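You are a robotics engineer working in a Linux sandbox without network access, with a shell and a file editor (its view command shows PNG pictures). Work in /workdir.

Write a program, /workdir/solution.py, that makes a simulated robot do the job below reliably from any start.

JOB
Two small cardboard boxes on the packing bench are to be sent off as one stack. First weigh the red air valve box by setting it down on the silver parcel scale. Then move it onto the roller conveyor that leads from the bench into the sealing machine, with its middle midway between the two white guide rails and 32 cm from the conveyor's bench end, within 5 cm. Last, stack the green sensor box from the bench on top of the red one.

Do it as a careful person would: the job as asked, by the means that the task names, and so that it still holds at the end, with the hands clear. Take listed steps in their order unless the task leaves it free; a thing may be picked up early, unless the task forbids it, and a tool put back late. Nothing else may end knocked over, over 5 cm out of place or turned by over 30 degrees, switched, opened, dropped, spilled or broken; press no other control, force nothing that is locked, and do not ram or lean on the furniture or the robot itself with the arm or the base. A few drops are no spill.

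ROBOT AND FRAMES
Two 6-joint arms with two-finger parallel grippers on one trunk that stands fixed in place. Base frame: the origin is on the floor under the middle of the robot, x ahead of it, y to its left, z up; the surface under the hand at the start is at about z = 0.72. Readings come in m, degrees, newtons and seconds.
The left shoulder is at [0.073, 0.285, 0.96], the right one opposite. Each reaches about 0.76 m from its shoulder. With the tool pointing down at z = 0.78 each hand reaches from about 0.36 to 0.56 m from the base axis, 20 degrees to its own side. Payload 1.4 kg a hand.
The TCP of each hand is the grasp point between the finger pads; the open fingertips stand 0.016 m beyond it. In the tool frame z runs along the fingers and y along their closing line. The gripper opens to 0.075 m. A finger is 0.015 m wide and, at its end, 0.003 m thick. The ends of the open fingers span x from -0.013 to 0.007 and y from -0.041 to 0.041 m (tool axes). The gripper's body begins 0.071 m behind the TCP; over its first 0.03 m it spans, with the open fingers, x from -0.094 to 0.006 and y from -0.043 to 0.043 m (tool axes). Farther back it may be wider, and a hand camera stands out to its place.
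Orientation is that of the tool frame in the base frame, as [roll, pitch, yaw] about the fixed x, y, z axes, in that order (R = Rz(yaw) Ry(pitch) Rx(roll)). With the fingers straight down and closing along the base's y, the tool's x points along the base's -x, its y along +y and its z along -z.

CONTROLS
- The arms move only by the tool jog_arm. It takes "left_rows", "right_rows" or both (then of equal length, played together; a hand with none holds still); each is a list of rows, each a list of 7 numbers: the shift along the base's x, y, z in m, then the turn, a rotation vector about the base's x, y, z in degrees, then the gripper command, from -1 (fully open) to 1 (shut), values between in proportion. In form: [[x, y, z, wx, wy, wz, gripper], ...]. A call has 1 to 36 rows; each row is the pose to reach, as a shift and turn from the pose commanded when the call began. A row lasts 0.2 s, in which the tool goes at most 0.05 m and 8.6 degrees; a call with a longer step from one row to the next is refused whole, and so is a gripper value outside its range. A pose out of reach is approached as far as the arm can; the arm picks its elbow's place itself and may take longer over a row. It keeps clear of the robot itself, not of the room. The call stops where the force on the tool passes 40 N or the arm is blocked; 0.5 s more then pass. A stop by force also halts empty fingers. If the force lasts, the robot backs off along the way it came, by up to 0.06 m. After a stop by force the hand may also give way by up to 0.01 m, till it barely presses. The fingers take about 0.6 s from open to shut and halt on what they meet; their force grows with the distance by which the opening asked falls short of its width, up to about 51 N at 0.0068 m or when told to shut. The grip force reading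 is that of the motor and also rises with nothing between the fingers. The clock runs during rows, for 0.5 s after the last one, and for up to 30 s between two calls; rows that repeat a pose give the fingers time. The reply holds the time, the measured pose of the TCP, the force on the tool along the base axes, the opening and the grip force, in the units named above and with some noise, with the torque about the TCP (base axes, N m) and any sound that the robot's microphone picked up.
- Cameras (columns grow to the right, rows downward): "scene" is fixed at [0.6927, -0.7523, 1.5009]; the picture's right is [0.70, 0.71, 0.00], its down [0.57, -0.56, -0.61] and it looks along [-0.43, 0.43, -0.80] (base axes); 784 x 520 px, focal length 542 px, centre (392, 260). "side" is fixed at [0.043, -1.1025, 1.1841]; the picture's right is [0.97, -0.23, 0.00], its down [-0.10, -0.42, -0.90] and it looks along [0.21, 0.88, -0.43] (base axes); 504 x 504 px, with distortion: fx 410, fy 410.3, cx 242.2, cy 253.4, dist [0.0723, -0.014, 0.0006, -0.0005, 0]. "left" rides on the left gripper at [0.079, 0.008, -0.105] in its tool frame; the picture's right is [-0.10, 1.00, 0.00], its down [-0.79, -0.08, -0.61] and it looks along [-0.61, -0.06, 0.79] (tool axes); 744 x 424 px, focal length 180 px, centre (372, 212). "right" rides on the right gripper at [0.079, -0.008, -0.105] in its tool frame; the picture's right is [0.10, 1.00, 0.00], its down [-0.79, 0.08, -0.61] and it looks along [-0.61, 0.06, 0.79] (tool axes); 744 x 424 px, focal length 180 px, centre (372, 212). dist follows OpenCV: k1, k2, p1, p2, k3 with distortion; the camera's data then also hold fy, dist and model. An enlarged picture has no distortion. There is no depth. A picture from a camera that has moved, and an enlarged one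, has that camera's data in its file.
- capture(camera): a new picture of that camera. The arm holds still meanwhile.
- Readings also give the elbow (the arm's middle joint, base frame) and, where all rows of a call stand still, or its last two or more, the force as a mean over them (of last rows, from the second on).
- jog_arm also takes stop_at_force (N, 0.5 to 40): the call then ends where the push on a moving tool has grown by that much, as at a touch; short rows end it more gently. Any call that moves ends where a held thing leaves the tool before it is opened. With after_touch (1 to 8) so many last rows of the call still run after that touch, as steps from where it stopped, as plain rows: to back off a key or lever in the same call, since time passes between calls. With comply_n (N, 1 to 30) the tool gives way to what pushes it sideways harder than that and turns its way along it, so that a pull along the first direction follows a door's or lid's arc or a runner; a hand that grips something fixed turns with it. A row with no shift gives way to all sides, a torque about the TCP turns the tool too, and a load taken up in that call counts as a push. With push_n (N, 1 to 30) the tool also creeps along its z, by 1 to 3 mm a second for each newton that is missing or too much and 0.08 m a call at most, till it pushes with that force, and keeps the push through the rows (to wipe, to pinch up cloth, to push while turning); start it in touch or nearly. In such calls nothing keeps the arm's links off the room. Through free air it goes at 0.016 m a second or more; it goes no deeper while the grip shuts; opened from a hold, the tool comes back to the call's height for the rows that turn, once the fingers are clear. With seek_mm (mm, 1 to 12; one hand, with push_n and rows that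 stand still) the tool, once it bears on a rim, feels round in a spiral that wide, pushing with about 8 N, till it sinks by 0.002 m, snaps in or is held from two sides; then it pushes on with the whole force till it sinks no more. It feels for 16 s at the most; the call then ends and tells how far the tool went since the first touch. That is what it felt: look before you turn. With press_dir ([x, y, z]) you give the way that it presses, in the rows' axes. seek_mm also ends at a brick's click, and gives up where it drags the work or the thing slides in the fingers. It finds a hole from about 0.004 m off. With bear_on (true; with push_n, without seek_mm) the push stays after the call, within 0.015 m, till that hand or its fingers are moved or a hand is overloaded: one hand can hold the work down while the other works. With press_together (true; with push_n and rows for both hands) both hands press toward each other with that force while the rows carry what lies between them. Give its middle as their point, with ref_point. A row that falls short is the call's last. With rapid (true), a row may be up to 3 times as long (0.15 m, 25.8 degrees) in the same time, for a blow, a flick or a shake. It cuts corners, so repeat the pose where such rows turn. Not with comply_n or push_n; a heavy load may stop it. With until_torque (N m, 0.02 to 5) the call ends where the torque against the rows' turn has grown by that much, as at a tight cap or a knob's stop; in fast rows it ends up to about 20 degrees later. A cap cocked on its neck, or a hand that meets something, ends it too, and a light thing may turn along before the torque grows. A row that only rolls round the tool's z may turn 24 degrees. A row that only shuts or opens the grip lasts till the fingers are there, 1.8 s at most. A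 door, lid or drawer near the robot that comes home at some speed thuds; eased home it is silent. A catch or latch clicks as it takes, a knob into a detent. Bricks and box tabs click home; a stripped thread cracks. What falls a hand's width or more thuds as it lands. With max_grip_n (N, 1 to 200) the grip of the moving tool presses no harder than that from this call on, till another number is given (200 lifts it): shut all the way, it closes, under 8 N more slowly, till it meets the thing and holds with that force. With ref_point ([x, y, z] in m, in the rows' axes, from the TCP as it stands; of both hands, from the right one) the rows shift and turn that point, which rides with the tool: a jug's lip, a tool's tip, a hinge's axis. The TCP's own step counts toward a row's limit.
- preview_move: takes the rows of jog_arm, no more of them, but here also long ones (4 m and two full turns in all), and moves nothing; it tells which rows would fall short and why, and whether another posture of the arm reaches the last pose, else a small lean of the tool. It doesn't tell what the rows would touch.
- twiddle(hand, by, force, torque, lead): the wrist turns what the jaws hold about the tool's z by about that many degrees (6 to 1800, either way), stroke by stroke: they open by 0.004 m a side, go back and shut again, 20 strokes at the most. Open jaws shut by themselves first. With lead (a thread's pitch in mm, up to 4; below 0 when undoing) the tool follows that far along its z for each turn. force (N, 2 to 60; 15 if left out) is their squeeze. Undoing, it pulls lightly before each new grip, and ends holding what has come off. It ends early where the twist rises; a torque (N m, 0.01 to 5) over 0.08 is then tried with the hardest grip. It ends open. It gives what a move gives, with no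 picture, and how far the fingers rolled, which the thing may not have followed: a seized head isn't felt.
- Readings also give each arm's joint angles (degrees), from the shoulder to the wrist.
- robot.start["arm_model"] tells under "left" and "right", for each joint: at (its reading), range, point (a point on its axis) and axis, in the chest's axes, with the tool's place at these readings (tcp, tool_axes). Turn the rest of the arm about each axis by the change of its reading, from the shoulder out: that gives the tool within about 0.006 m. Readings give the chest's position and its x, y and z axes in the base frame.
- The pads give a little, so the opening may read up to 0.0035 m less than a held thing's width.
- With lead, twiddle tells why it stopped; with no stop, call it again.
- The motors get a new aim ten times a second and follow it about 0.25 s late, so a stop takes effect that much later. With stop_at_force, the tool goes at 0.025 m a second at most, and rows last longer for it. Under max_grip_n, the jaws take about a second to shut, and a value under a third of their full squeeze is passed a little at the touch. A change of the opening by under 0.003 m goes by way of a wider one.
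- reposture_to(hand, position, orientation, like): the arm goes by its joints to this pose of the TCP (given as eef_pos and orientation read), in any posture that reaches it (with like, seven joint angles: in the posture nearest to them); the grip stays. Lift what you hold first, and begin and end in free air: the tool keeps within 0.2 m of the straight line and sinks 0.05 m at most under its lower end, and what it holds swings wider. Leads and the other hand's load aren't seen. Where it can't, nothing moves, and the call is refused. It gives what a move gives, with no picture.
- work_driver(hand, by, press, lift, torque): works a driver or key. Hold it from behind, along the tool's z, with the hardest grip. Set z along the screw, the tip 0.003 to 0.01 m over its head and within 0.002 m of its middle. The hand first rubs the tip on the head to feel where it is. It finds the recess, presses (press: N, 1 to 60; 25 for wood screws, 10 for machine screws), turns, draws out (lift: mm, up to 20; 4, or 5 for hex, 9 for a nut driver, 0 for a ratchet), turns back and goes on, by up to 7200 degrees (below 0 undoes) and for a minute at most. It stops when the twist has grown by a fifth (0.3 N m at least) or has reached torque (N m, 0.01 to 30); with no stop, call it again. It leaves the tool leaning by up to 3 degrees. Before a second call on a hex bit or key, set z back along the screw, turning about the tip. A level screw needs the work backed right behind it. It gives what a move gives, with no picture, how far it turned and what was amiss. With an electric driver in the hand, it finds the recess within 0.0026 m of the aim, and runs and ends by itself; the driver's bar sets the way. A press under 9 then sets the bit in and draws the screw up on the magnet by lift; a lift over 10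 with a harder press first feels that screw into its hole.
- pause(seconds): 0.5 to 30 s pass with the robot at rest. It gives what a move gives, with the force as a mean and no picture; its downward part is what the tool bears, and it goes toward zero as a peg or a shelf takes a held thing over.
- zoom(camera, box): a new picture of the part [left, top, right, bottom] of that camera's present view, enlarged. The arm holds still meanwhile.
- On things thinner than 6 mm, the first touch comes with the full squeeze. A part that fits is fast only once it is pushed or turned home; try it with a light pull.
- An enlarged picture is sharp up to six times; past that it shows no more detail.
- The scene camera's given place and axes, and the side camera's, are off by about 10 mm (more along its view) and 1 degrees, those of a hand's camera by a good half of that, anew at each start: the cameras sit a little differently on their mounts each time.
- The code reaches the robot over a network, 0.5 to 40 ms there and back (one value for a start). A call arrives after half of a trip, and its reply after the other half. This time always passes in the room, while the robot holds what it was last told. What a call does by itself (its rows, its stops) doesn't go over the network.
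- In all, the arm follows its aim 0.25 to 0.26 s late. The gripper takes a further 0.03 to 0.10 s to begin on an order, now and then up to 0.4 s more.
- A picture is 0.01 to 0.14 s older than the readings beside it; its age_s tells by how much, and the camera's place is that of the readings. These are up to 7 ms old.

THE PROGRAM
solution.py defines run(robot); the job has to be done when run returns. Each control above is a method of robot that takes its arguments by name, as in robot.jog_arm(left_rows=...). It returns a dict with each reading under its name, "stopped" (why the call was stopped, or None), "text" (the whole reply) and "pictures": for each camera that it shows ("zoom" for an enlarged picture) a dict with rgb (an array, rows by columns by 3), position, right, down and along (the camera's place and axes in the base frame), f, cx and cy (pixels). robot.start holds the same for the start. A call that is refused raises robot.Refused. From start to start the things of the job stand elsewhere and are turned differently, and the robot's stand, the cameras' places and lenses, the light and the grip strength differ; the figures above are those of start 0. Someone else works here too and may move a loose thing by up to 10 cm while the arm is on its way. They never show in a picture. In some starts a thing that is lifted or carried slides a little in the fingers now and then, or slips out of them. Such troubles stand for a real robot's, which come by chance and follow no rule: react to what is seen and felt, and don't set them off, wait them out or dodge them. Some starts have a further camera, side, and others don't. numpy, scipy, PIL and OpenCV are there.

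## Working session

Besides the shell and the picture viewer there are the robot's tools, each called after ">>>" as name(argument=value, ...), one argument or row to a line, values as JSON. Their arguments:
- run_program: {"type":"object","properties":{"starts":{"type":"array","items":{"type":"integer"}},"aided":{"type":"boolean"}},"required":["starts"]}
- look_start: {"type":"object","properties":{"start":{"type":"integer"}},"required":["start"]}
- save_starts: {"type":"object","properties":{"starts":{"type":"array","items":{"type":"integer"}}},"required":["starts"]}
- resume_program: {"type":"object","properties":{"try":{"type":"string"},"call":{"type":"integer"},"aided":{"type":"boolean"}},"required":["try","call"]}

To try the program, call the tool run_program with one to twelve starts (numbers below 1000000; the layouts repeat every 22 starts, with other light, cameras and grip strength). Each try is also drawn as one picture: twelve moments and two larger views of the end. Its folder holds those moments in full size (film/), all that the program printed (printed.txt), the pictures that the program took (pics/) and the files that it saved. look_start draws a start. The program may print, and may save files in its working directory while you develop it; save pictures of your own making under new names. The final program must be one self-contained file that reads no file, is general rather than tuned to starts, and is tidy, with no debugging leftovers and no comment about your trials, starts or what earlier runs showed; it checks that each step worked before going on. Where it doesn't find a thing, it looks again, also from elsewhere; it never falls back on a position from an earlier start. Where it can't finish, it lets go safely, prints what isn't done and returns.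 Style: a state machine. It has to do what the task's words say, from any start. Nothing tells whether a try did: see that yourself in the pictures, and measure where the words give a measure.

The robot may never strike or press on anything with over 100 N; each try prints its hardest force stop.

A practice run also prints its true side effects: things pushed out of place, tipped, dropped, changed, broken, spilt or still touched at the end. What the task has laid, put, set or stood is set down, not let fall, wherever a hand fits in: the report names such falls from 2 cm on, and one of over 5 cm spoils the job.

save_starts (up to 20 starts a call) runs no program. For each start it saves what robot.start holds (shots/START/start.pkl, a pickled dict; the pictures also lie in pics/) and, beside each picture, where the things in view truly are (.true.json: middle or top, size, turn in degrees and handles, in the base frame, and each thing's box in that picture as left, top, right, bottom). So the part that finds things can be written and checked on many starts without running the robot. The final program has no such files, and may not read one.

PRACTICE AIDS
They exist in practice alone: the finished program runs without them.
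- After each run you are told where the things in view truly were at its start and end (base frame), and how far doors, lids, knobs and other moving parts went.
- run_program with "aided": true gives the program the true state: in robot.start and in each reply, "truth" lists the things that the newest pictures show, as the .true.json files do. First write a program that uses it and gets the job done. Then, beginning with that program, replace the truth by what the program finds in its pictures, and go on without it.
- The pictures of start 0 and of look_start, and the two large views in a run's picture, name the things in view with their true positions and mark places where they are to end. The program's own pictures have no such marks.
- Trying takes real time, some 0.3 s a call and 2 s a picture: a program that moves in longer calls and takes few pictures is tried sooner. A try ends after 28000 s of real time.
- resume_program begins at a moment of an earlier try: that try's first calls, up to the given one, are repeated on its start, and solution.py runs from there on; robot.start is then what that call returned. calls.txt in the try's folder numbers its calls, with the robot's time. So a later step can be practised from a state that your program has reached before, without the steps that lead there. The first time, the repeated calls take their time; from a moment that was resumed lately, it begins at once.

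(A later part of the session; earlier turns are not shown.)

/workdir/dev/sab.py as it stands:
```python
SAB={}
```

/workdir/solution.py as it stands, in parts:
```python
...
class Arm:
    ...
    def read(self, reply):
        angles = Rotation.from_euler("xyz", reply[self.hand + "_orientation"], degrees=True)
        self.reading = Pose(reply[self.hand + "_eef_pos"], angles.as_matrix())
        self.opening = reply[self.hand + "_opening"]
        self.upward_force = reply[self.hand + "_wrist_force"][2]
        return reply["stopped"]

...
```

```bash
cd /workdir && cat src/d_scale.py src/e_conveyor.py src/f_fingers.py
```

```text
# --------------------------------------------------------------------------------------- scale

SCALE_Z = BENCH_Z + 0.018
SCALE_HALF = np.array([0.11, 0.085])    # the scale's frame lies in its top, x toward the display
DISPLAY, DISPLAY_HALF = np.array([0.086, 0.0, 0.0]), np.array([0.012, 0.03])
BUTTON, BUTTON_RADIUS = np.array([0.086, 0.055, 0.0]), 0.0095
PAN = np.array([-0.018, 0.0, 0.0])


def rounded_outline(centre, half, corner, count):
    """Points and normals along the straight parts of a rectangle with rounded corners."""
    a, b = half[0] * X, half[1] * Y
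    sides = [line_points(centre + n - t + corner * unit(t), centre + n + t - corner * unit(t),
                         unit(n), count) for n, t in ((a, b), (-a, b), (b, a), (-b, a))]
    return tuple(map(np.concatenate, zip(*sides)))


RING = np.array([turn(Z * angle) @ X for angle in range(0, 360, 30)])
SCALE_EDGES = [rounded_outline(np.zeros(3), SCALE_HALF, 0.02, 24),
               rounded_outline(DISPLAY, DISPLAY_HALF, 0.003, 8),
               (BUTTON + BUTTON_RADIUS * RING, RING)]


def scale_guesses(view, near, within, cell=0.003):
    """The poses at which the scale's edges best match the directions of those in the picture."""
    frame = Pose.level(near[0], near[1], SCALE_Z, 0)
    rgb, seen = view.plan(frame, within + 0.15, cell)
    dx, dy = (cv2.Sobel(np.log(rgb + 20), cv2.CV_32F, *order) / 8 for order in ((1, 0), (0, 1)))
    power = (dx * dx + dy * dy).sum(axis=2) + 0.03 ** 2
    directions = np.dstack([(dx * dx - dy * dy).sum(axis=2), (2 * dx * dy).sum(axis=2)])
    directions = cv2.GaussianBlur(directions * (seen / power)[..., None], (0, 0), 0.8)
    points, normals = map(np.concatenate, zip(*SCALE_EDGES))
    middle = int(0.14 / cell)
    ranked = []
    for yaw in range(0, 360, 4):
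        u, v = np.rint((points @ turn(Z * yaw).T)[:, :2] / cell).astype(int).T + middle
        twice = 2 * (np.arctan2(normals[:, 1], normals[:, 0]) + np.radians(yaw))
        template = np.zeros((2 * middle + 1, 2 * middle + 1, 2), np.float32)
        np.add.at(template, (v, u), np.stack([np.cos(twice), np.sin(twice)], axis=1))
        match = cv2.matchTemplate(directions.astype(np.float32), template, cv2.TM_CCORR)
        _, score, _, place = cv2.minMaxLoc(match)
        x, y = (np.array(place) + middle - len(seen) // 2) * cell
        ranked.append((score, frame @ Pose.level(x, y, 0, yaw)))
    peaks = [r for i, r in enumerate(ranked)
             if r[0] >= max(ranked[i - 1][0], ranked[(i + 1) % len(ranked)][0])]
    return [pose for _, pose in sorted(peaks, key=lambda r: -r[0])[:6]]


def refine_scale(view, guess):
    def measure(pose, reach):
        for (points, normals), kind, sign in zip(SCALE_EDGES, ("step", "step", "drop"), (1, 1, -1)):
            yield edges_across(view, pose, points, sign * normals, reach, kind)

    per_metre = view.f / view.depth(guess.p)
    reaches = [max(length * per_metre, 2.5) for length in (0.012, 0.008, 0.005, 0.003)]
    return Sighting(*fit_edges(view, guess, measure, reaches, resting_prior(guess, *view.doubt)))


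def likeness_to_scale(view, pose):
    """From 0 to 1: whether an outline is mostly seen and holds a green display and a dark button."""
    def colour(points):
        points = points[view.sees(pose.apply(points), 1)]
        if len(points) < 4:
            return None
        return np.median(View.sample(view.rgb, view.project(pose.apply(points))[None])[0], axis=0)

    display = colour(rounded_outline(DISPLAY, 0.8 * DISPLAY_HALF, 0.001, 6)[0])
    button, around = (colour(BUTTON + share * BUTTON_RADIUS * RING) for share in (0.7, 1.5))
    greenness = 0.0 if display is None else 1 - (display[0] + display[2]) / (2 * display[1] + 1)
    darkness = 0.0 if button is None or around is None else 1 - button.sum() / (around.sum() + 1)
    marks = np.clip(greenness / 0.05, 0, 1) * (greenness < 0.25) + np.clip(darkness / 0.25, 0, 1)
    shown = np.mean(view.sees(pose.apply(SCALE_EDGES[0][0]), 2))
    return min(marks / 1.3, 1) * min(shown / 0.6, 1)


def find_scale(view, near, within):
    fits = [refine_scale(view, guess) for guess in scale_guesses(view, near, within)
            if view.shows(guess.p)]
    return best_of(Sighting(fit.pose, fit.quality * likeness_to_scale(view, fit.pose)) for fit in fits)


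# ------------------------------------------------------------------------------------ conveyor

# The conveyor's frame lies in the roller tops at the bench end, midway between the guide rails,
# with x toward the bench.
ROLLER_Z = 0.72
ROLLER_PITCH, ROLLER_RADIUS = 0.0615, 0.022
ROLLERS = -0.037 - ROLLER_PITCH * np.arange(9)
BENCH_END = line_points([-0.005, -0.25, 0.002], [-0.005, 0.2, 0.002], -X, 40)
RAIL_X = np.array([-0.55, -0.50, -0.34, -0.025])
RAIL_Y = np.array([0.166, 0.167, 0.198, 0.212])
RAIL_HALF, RAIL_LOW, RAIL_HIGH = 0.004, 0.011, 0.039
GOAL = np.array([-0.32, 0.0, 0.0])


def roller_outlines(eye, places):
    """Points and normals along the far side of each roller, as seen from a place."""
    lines = []
    for x in places:
        axis = np.array([x, 0, -ROLLER_RADIUS])
        sight = (axis - eye) * [1, 0, 1]
        away = np.copysign(1, sight[0])
        lean = 90 + np.degrees(np.arcsin(min(ROLLER_RADIUS / np.linalg.norm(sight), 1)))
        edge = axis + ROLLER_RADIUS * turn(-away * lean * Y) @ unit(sight)
        lines.append(line_points(edge - 0.15 * Y, edge + 0.15 * Y, away * X, 9))
    return tuple(map(np.concatenate, zip(*lines)))


def rail_outline(eye, side):
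    """Points and normals along both outlines of one guide rail, as seen from a place."""
    x = np.linspace(RAIL_X[0] + 0.01, RAIL_X[-1] - 0.01, 44)
    y = side * np.interp(x, RAIL_X, RAIL_Y)
    points = [np.stack([x, y + face * RAIL_HALF,
                        np.where(face * (eye[1] - y) > RAIL_HALF, RAIL_LOW, RAIL_HIGH)], axis=1)
              for face in (-1, 1)]
    return np.concatenate(points), np.repeat([-Y, Y], len(x), axis=0)


def guess_conveyor(view, near, within, bench, cell=0.005):
    """The pose at which a field of evenly spaced stripes ends, toward a place on the bench."""
    def stripes(frame):
        rgb, seen = view.plan(frame.shifted(-0.01 * Z), within + 0.35, cell)
        light = np.log(rgb.mean(axis=2) + 15)
        return (light - cv2.GaussianBlur(light, (0, 0), 0.025 / cell)) * seen, seen

    detail, _ = stripes(Pose.level(near[0], near[1], ROLLER_Z, 0))
    fx, fy = np.meshgrid(*[np.fft.fftfreq(1024, cell)] * 2)
    spectrum = np.abs(np.fft.fft2(np.tanh(detail / 0.2), fx.shape))
    peak = np.argmax(spectrum * (np.abs(np.hypot(fx, fy) * ROLLER_PITCH - 1) < 0.12))
    template = np.ones((int(0.52 / cell), int(0.7 / cell)), np.float32)
    template[:, int(0.55 / cell):] = -2
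    guesses = []
    for flip in (0, 180):
        frame = Pose.level(near[0], near[1], ROLLER_Z, heading([fx.flat[peak], fy.flat[peak]]) + flip)
        detail, seen = stripes(frame)
        wave = detail * np.exp(2j * np.pi * np.arange(len(seen)) * cell / ROLLER_PITCH)
        blur = (0.015 / cell, 0.025 / cell)
        share = np.abs(ndimage.gaussian_filter(wave, blur)) / np.sqrt(
            ndimage.gaussian_filter(detail ** 2, blur) + 0.05 ** 2)
        striped = np.clip((share - 0.35) / 0.15, -0.5, 1) * seen
        match = cv2.matchTemplate(striped.astype(np.float32), template, cv2.TM_CCORR)
        x, y = (np.array(cv2.minMaxLoc(match)[3]) - len(seen) // 2) * cell + [0.53, 0.31]
        guesses.append(frame @ Pose.level(x, y, 0, 0))
    return max(guesses, key=lambda pose: pose.inverse().apply(bench)[0])


def refine_conveyor(view, guess, roughly=True):
    """Fits the rollers, then finds the rails along them and, for a rough guess, the bench end."""
    def rollers(pose, reach, places=ROLLERS):
        outlines = roller_outlines(pose.inverse().apply(view.camera.p), places)
        return [edges_across(view, pose, *outlines, reach, "drop")]

    def rails(pose, reach):
        eye = pose.inverse().apply(view.camera.p)
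        return [edges_across(view, pose, *rail_outline(eye, side), reach, "drop") for side in (-1, 1)]

    def whole(pose, reach):
        bench_end = edges_across(view, pose, *BENCH_END, reach, "drop")
        return rollers(pose, reach) + [bench_end] + rails(pose, reach)

    def support(parts, within=1.6):
        return np.array([np.sum((np.abs(offsets) < within) * weights) / max(len(weights), 20)
                         for _, _, offsets, weights in parts])

    def slid(pose, axis, shifts):
        return [pose.shifted(pose.R @ axis * shift) for shift in shifts]

    def fit(start, measure, reaches):
        return fit_edges(view, start, measure, reaches, lambda pose: np.append(
            level(pose), (pose.p - start.p) @ start.R[:, 1] / 0.01))

    def ending_at(pose):
        pose = max(slid(pose, Y, np.arange(-0.15, 0.15, 0.004) / (1 if roughly else 5)),
                   key=lambda option: support(rails(option, 3), 2).sum())
        pose, _ = fit(pose, whole, reaches[1:])
        shares = support(whole(pose, 3))
        beyond = support(rollers(pose, 4, ROLLERS[:2] + 2 * ROLLER_PITCH), 3)[0]
        return Sighting(pose, float(shares @ [0.2, 0.25, 0.275, 0.275] - 0.3 * beyond))

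    level = resting_prior(guess, *view.doubt)
    per_metre = view.f / np.linalg.norm(guess.apply(GOAL / 2) - view.camera.p)
    reaches = [max(length * per_metre, 2.5) for length in (0.02, 0.014, 0.008, 0.005)]
    fitted, _ = max((fit(start, rollers, reaches) for start in slid(guess, X, (-0.02, 0, 0.02))),
                    key=lambda result: result[1])
    return best_of(map(ending_at, slid(fitted, X, ROLLER_PITCH * np.arange(-2, 3) if roughly else [0])))


def find_conveyor(view, near, within, bench):
    return refine_conveyor(view, guess_conveyor(view, near, within, bench))


# ------------------------------------------------------------------------------------- fingers

# The outline of a finger as its camera sees it: (tool x, distance from the pad, tool z).
FINGER_EDGE = np.array([
    [-42.5, 1, -33], [-33.5, 1, -19], [-23, 1, -2], [-13, 1, 10], [-8.5, 1, 15], [2.5, 1, 15.5],
    [3.5, 3, 15], [3.5, 7, -4], [3.5, 9, -13], [3.5, 14.5, -28], [3.5, 24, -50], [3.5, 26, -56]]) / 1000
FINGER_FOOT = np.array([[0.005, 0.025, -0.075], [-0.06, 0, -0.075], [-0.09, 0, -0.047]])
GRIPPER_FRONT = rectangle([-0.044, 0, -0.066], 0.05 * X, 0.046 * Y)


def on_finger(points, side, opening):
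    return (points + [0, opening / 2, 0]) * [1, side, 1]


def hide_hand(view, tool, opening):
    """Marks the pixels of a hand camera's view that show its own gripper."""
    for side in (-1, 1):
        for part in (FINGER_EDGE[1:9], np.vstack([FINGER_EDGE[[0, 1, 8, 9, 10, 11]], FINGER_FOOT])):
            view.hide(tool.apply(on_finger(part, side, opening)))
    view.hide(tool.apply(np.vstack([GRIPPER_FRONT, GRIPPER_FRONT - 0.08 * Z])))


def fit_fingers(view, opening):
    """The pose of the dark fingers in a view whose camera is given in the tool's frame."""
    points, outward = [], []
    for side in (-1, 1):
        edge = on_finger(FINGER_EDGE, side, opening)
        pixels = view.project(edge)
        for i in (0, 1, 2, 3, 6, 7, 8, 9):
            normal = side * unit(pixels[i + 1] - pixels[i])[::-1] * [1, -1]
            points += [edge[i] + share * (edge[i + 1] - edge[i]) for share in (0.1, 0.3, 0.5, 0.7, 0.9)]
            outward += [normal] * 5
    points, outward = np.array(points), np.array(outward)
    darkness = -60 * np.log(cv2.GaussianBlur(view.grey, (0, 0), 0.7) + 10)
    shifts = np.array(list(itertools.product(np.arange(-0.018, 0.0181, 0.0015), repeat=3)))
    pixels = view.project(points + shifts[:, None])
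    contrast = View.sample(darkness, pixels - 2 * outward) - View.sample(darkness, pixels + 2 * outward)
    guess = Pose(shifts[np.argmax(np.clip(contrast, -15, 40).sum(axis=1))], np.eye(3))

    def measure(pose, reach):
        offsets, drop = find_edges(darkness, view.project(pose.apply(points)), outward, reach)
        yield points, outward, offsets, np.clip((drop - 5) / 20, 0, 1)

    return Sighting(*fit_edges(view, guess, measure, (4, 3, 3),
                               lambda pose: np.append(rotvec(pose.R) / 0.3, pose.p / 0.01)))
```

```bash
cd /workdir && cat src/g_linkage.py src/i_planning.py; cat dev/build.sh
```

```text
# ---------------------------------------------------------------------------------------- arms

FULLY_OPEN = 0.075
GRIP_FORCE, GUARD_FORCE = 30, 30
DOWN = np.diag([-1.0, 1.0, -1.0])               # fingers down, closing along y
WRIST_TO_TCP = np.array([0.044, 0.0, 0.1663])   # in tool axes
SHOULDER_OFFSET, UPPER_ARM, FOREARM, WRIST_LINK = 0.02, 0.264, 0.2522, 0.074
FOREARM_BEND = np.arctan2(0.06, 0.245)
JOINT_LOW = np.array([-140, -80, 0, -84, 8, -110])
JOINT_HIGH = np.array([140, 112, 168, 84, 172, 110])


class Linkage:
    """The kinematics of one arm.  Joint angles count as the right arm's do."""

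    def __init__(self, base):
        self.base = np.array(base, float)

    def solve(self, pose):
        """Joint angles for tool poses, and how far the arm is from being stretched."""
        def dot(a, b):
            return np.sum(a * b, axis=-1)

        wrist = pose.p - pose.R @ WRIST_TO_TCP - self.base
        azimuth = np.arctan2(wrist[..., 1], wrist[..., 0])
        out = np.stack([np.cos(azimuth), np.sin(azimuth), 0 * azimuth], axis=-1)
        across = np.cross(Z, out)
        x, z = pose.R[..., 0], pose.R[..., 2]
        lean = np.arctan2(dot(z, out), -z[..., 2])
        r = dot(wrist, out) - WRIST_LINK * np.sin(lean) - SHOULDER_OFFSET
        h = wrist[..., 2] + WRIST_LINK * np.cos(lean)
        span = np.hypot(r, h)
        bend = np.arccos(np.clip(
            (span ** 2 - UPPER_ARM ** 2 - FOREARM ** 2) / (2 * UPPER_ARM * FOREARM), -1, 1))
        shoulder = np.arctan2(r, h) - np.arctan2(FOREARM * np.sin(bend),
                                                 UPPER_ARM + FOREARM * np.cos(bend))
        elbow = bend + FOREARM_BEND
        inward = -np.cos(lean)[..., None] * out - np.sin(lean)[..., None] * Z
        joints = [azimuth, shoulder, elbow, np.pi - lean - shoulder - elbow,
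                  np.arccos(np.clip(dot(z, across), -1, 1)),
                  np.arctan2(dot(np.cross(inward, x), z), dot(inward, x))]
        return np.degrees(np.stack(joints, axis=-1)), UPPER_ARM + FOREARM - span

    def pose(self, joints):
        azimuth, shoulder, elbow, wrist, swing, roll = joints
        upper = turn(Y * shoulder)
        fore = turn(Y * (shoulder + elbow - np.degrees(FOREARM_BEND)))
        hand = turn(Y * (shoulder + elbow + wrist))
        R = hand @ turn(X * (swing - 90)) @ turn(Z * roll)
        p = (SHOULDER_OFFSET * X + UPPER_ARM * upper[:, 2] + FOREARM * fore[:, 2]
             + WRIST_LINK * hand[:, 2] + R @ WRIST_TO_TCP)
        return Pose(self.base, turn(Z * azimuth)) @ Pose(p, R)

    def spare(self, pose):
        """The reach to spare at tool poses; below zero where they cannot be taken."""
        joints, slack = self.solve(pose)
        return np.where(np.all((joints > JOINT_LOW) & (joints < JOINT_HIGH), axis=-1), slack, -1.0)

    def within_reach(self, pose, spare):
        """The pose, drawn toward the shoulder if it lies too far out, and down if too high."""
        most = np.clip(flat_distance(self.base, pose.p) - 0.3, 0.001, 0.2)
        inward = np.outer(np.arange(0, most, 0.005), unit((self.base - pose.p) * [1, 1, 0]))
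        for drop in np.arange(0, max(pose.p[2] - 0.85, 0.001), 0.01):
            options = Pose(pose.p + inward - drop * Z, np.tile(pose.R, (len(inward), 1, 1)))
            feasible = self.spare(options) >= spare
            if feasible.any():
                return options[feasible.argmax()]
        return pose

    def sweep(self, start, end):
        """Poses from start to end by way of the joints, at an evenly changing height."""
        first, last = (self.solve(pose)[0] for pose in (start, end))
        shares = np.linspace(0, 1, 3 + int(np.abs(last - first).max() / 4))[1:-1]
        poses = [self.pose(first + share * (last - first)) for share in shares]
        for pose, share in zip(poses, shares):
            pose.p[2] = start.p[2] + share * (end.p[2] - start.p[2])
        return [self.within_reach(pose, 0.002) for pose in poses] + [end]


# ------------------------------------------------------------------------------------ planning

@dataclass
class Block:
    """An obstacle: a rectangle, and all that lies under it."""
    frame: Pose
    half: tuple
    top: float
    headroom: float = 0.005

    def clearance(self, points):
        """How far to its side each point is; infinite for those that pass over it."""
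        beyond = np.abs((points - self.frame.p) @ self.frame.R[:, :2]) - self.half
        aside = np.linalg.norm(np.maximum(beyond, 0), axis=-1) + np.minimum(beyond.max(axis=-1), 0)
        return np.where(points[..., 2] > self.top + self.headroom, np.inf, aside)


# The part of the robot that carries its arms.
CROSSBEAM = Block(Pose.level(0.041, 0, 0, 0), (0.123, 0.437), 0.857, 0.015)


def wire(corners, spacing=0.02):
    """Points along a line through corners."""
    corners = np.array(corners, float)
    return np.concatenate([np.linspace(a, b, 2 + int(np.linalg.norm(b - a) / spacing))[1:]
                           for a, b in zip(corners, corners[1:])])


def hand_outline(opening):
    """Points along the edges of the fingers, the gripper's body and the camera, in the tool's frame."""
    y = opening / 2
    half = wire([[-0.094, 0, -0.06], [-0.09, y + 0.009, -0.047], [-0.03, y + 0.008, -0.018],
                 [-0.011, y + 0.004, 0.016], [0.006, y + 0.004, 0.016], [0.006, y + 0.013, -0.025],
                 [0.006, y + 0.026, -0.055], [0.006, 0.046, -0.066], [0.006, 0.045, -0.1],
                 [0.095, 0.022, -0.105], [0.095, 0.022, -0.14], [-0.044, 0.04, -0.166],
                 [-0.094, 0.043, -0.1], [-0.094, 0.046, -0.066]], 0.025)
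    return np.vstack([half, half * [1, -1, 1]])


HAND, SHUT_HAND = hand_outline(FULLY_OPEN), hand_outline(0)


def outline(box):
    """Points around the bottom and the top of a box."""
    return wire(box.corners[[0, 2, 6, 4, 0, 1, 3, 7, 5, 1]], 0.025)


def clearance(poses, points, obstacles):
    """The least distance from the obstacles of points that ride with each of the poses."""
    placed = poses.apply(points)
    return np.min([block.clearance(placed).min(axis=-1) for block in obstacles], axis=0)


def raised(tool, height):
    """The pose from which the fingers slide down on a box, between upright and along themselves."""
    way = Z - tool.R[..., 2] * [0.6, 0.6, 0]
    way = way - tool.R[..., 1] * np.sum(way * tool.R[..., 1], axis=-1, keepdims=True)
    return tool.shifted(height * way / way[..., 2:])


@dataclass
class Options:
    """Poses to choose from, and what each costs."""
    poses: Pose
    costs: np.ndarray

    @staticmethod
    def of(pairs):
        poses, costs = zip(*pairs)
        return Options(Pose.stack(poses), np.array(costs, float))

    def __add__(self, other):
        return Options(Pose(np.concatenate([self.poses.p, other.poses.p]),
                            np.concatenate([self.poses.R, other.poses.R])),
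                       np.concatenate([self.costs, other.costs]))

    def both_ways(self):
        return self + Options(self.poses @ HALF_TURN, self.costs)


def grasps(half, roll):
    """Tool poses across a box's width, in a frame that rests as the box does."""
    if half[2] > half[0]:       # it stands on end
        depth, ways = 0.04, itertools.product((-50, -40, -35, 0, 30), (0.3, 0, -0.3), [0])
    else:
        deep = itertools.product((*range(-20, 51, 10), 55), (0.3, 0, -0.2, -0.4, -0.7), [0])
        shallow = itertools.product((0, 20, 40), (0.3, 0, -0.4), [0.015])
        depth, ways = 0.026, [*deep, *shallow]
    options = []
    for pitch, offset, higher in ways:
        R = turn(X * roll) @ turn(-Y * pitch) @ DOWN
        z = max(0.009 - half[2] - (HAND @ R[2]).min(), half[2] - depth) + higher
        cost = (abs(pitch - 2) / 80 + max(pitch - 45, 0) / 12 + abs(offset) + 3 * offset ** 2
                + abs(roll) / 12 + 100 * higher)
        options.append((Pose([offset * half[0], 0, z], R), cost))
    return Options.of(options)


def holds(box, R, roll=0):
    """Tool poses in a box's frame for gripping it, from any side, where it rests turned by R."""
    frame, half = box.resting(Pose(np.zeros(3), R))
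    sides = []
    for yaw in (0, 90, 180, 270):
        across = np.abs(turn(Z * yaw)) @ half
        if 2 * across[1] < FULLY_OPEN:
            options = grasps(across, roll)
            side = Pose(np.zeros(3), R.T @ frame.R @ turn(Z * yaw))
            sides.append(Options(side @ options.poses, options.costs))
    return sum(sides[1:], sides[0])


def shoulder_distance(arms, places):
    return np.min([np.linalg.norm(places - arm.linkage.base, axis=-1) for arm in arms], axis=0)


def effort(arm, tools, obstacles, hand=HAND):
    """The cost of bringing the hand down to tool poses; infinite where that cannot be done."""
    lowest = tools.p[..., 2] + (tools.R[..., 2, :] @ hand.T).min(axis=-1)
    costs = np.where(lowest > BENCH_Z - 0.002, 300 * np.maximum(BENCH_Z + 0.006 - lowest, 0), np.inf)
    free = np.isfinite(costs)
    spare = np.minimum(arm.spare(tools[free]), arm.spare(raised(tools[free], 0.05)) + 0.003)
    costs[free] += np.where(spare > 0.006, 30 * np.maximum(0.03 - spare, 0), np.inf)
    free = np.isfinite(costs)
    room = clearance(tools[free], hand, obstacles)
    costs[free] += np.where(room > -0.002, 150 * np.maximum(0.016 - room, 0), np.inf)
    for pose in arm.missed:
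        is_alike = np.sum(tools.R * pose.R, axis=(-2, -1)) > 1 + 2 * np.cos(np.radians(15))
        costs += is_alike & (np.linalg.norm(tools.p - pose.p, axis=-1) < 0.12)
    return costs


def placing_costs(arm, tools_on_box, targets, obstacles):
    """For each target and each hold, the cost of setting the box down there."""
    tools = targets.poses[:, None] @ tools_on_box[None]
    costs = np.full(tools.p.shape[:2], np.inf)
    from_above = tools.R[..., 2, 2] < -0.45
    costs[from_above] = effort(arm, tools[from_above], obstacles)
    return costs + targets.costs[:, None]


def least_placing_costs(arm, tools_on_box, targets, obstacles):
    return placing_costs(arm, tools_on_box, targets.both_ways(), obstacles).min(axis=0, initial=np.inf)


def onward_costs(arms, box, rest, places, targets, obstacles):
    """For places where a box rests on the same face, the least cost of one move to a target."""
    options, best = holds(box, rest), np.inf
    for arm in arms:
        costs = options.costs + least_placing_costs(arm, options.poses, targets, obstacles)
        useful = np.isfinite(costs)
        picking = effort(arm, places[:, None] @ options.poses[useful][None], obstacles)
        best = np.minimum(best, (picking + costs[useful]).min(axis=1, initial=np.inf))
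    return best


@dataclass
class Pick:
    cost: float
    arm: Arm
    hold: Pose      # the tool's pose in the box's frame


def plan_pick(arms, box, pose, targets, obstacles):
    """The best way to pick a box up so that it can be set down on one of the targets."""
    picks = []
    for arm in arms:
        placing = least_placing_costs(arm, holds(box, pose.R).poses, targets, obstacles)
        for roll in range(-10, 11, 5):
            options = holds(box, pose.R, roll)
            tools = pose @ options.poses
            costs = effort(arm, tools, obstacles) + options.costs + placing + arm.way_cost(tools)
            picks.append(Pick(costs.min(), arm, options.poses[costs.argmin()]))
    return min(picks, key=lambda pick: pick.cost)


def hooks(edge, outward):
    """Poses in which the shut fingers reach down over a point on a box's top edge."""
    ways = itertools.product(range(-40, 41, 20), (0, 20, 35, 45, 50, 55, 60, 65), (0, -90, 90),
                             (0.018, 0.012, 0.006))
    yaw, pitch, spin, beyond = np.array(list(ways)).T[..., None]
    R = turn((heading(outward) + yaw) * Z) @ turn(-pitch * Y) @ DOWN @ turn(spin * Z)
    slant = np.radians(pitch + 13 * (spin != 0))      # the fingers' backs taper
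    depth = np.minimum(beyond / np.cos(np.radians(yaw)) / np.tan(slant + 1e-3), 0.018)
    tips = edge + (beyond + 0.003) * outward - (depth - 0.003) * Z
    costs = np.abs(yaw) / 80 + np.abs(pitch - 30) / 50 + np.abs(spin) / 120 + 120 * (0.018 - beyond)
    return Options(Pose(tips - 0.015 * R[..., 2], R), costs[:, 0])


@dataclass
class Drag:
    cost: float
    arm: Arm
    hook: Pose      # the tool's pose, with its place taken from the box's middle
    shift: np.ndarray


def plan_drag(arms, box, pose, shifts, costs, obstacles):
    """The best way to hook a box by its far side and to draw it along by one of the shifts."""
    (frame, half), drags = box.resting(pose), [Drag(np.inf, None, None, None)]
    for shift, cost in sorted(zip(shifts, costs), key=lambda option: option[1]):
        if cost > min(drag.cost for drag in drags):
            break
        back = -frame.R.T @ unit(shift)
        side = np.argmax(np.abs(back[:2]))
        edge = frame.apply(back * half[side] / abs(back[side]) + half[2] * Z)
        options = hooks(edge, frame.R[:, side] * np.sign(back[side]))
        tools = options.poses
        free = tools.apply(SHUT_HAND)[..., 2].min(axis=1) > frame.p[2] - half[2] + 0.006
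        for share in (0, 0.5):
            free &= clearance(tools.shifted(share * shift), SHUT_HAND, obstacles) > 0.005
        for arm in arms:
            spare = arm.spare(tools)
            totals = cost + options.costs + effort(arm, tools.shifted(shift), obstacles, SHUT_HAND)
            totals += np.where(free & (spare > 0.002), 60 * np.maximum(0.02 - spare, 0), np.inf)
            totals += 1.0 * arm.is_parked
            drags.append(Drag(totals.min(), arm, tools[totals.argmin()].shifted(-pose.p), shift))
    return min(drags, key=lambda drag: drag.cost)


cd /workdir; cat src/[a-y]_*.py > dev/lib.py
if [ "$1" = final ]; then cp dev/lib.py solution.py; elif [ "$1" = debug ]; then cat dev/lib.py dev/debug.py dev/sab.py > solution.py; fi
```

```bash
cd /workdir && sh dev/build.sh final && python -m pyflakes solution.py 2>&1 | head; awk 'length>104{print FILENAME": "FNR": "length}' solution.py; grep -n -i "truth\|debug\|open(\|pickle\|start [0-9]\|layout\|trial\|aided\|TODO" solution.py; grep -n "print(" solution.py; python - <<'E'
import ast,re
s=open('/workdir/solution.py').read(); t=ast.parse(s)
names=[n.name for n in ast.walk(t) if isinstance(n,(ast.FunctionDef,ast.ClassDef))]+[x.id for n in t.body if isinstance(n,ast.Assign) for tg in n.targets for x in ast.walk(tg) if isinstance(x,ast.Name)]
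print('unused:',[n for n in names if len(re.findall(r'\b'+n+r'\b',s))<2 and not n.startswith('__')]); print(len(s.split('\n')))
E
```

```text
python3.13: No module named pyflakes
1422:                print(f"{state.__name__}: {trouble}")
1444:                print(f"The {name_of(thing)} is nowhere to be seen.")
1620:            print("The red box is weighed.")
1632:            print(f"The {self.box.name} has left the hand.")
1661:        print("Done: the red box is weighed and lies on the conveyor, with the green box on top.")
1673:            print(f"give_up: {trouble}")
1674:        print("Not done:", "; ".join(world.steps_left()) or "the last check")
unused: []
1922
```

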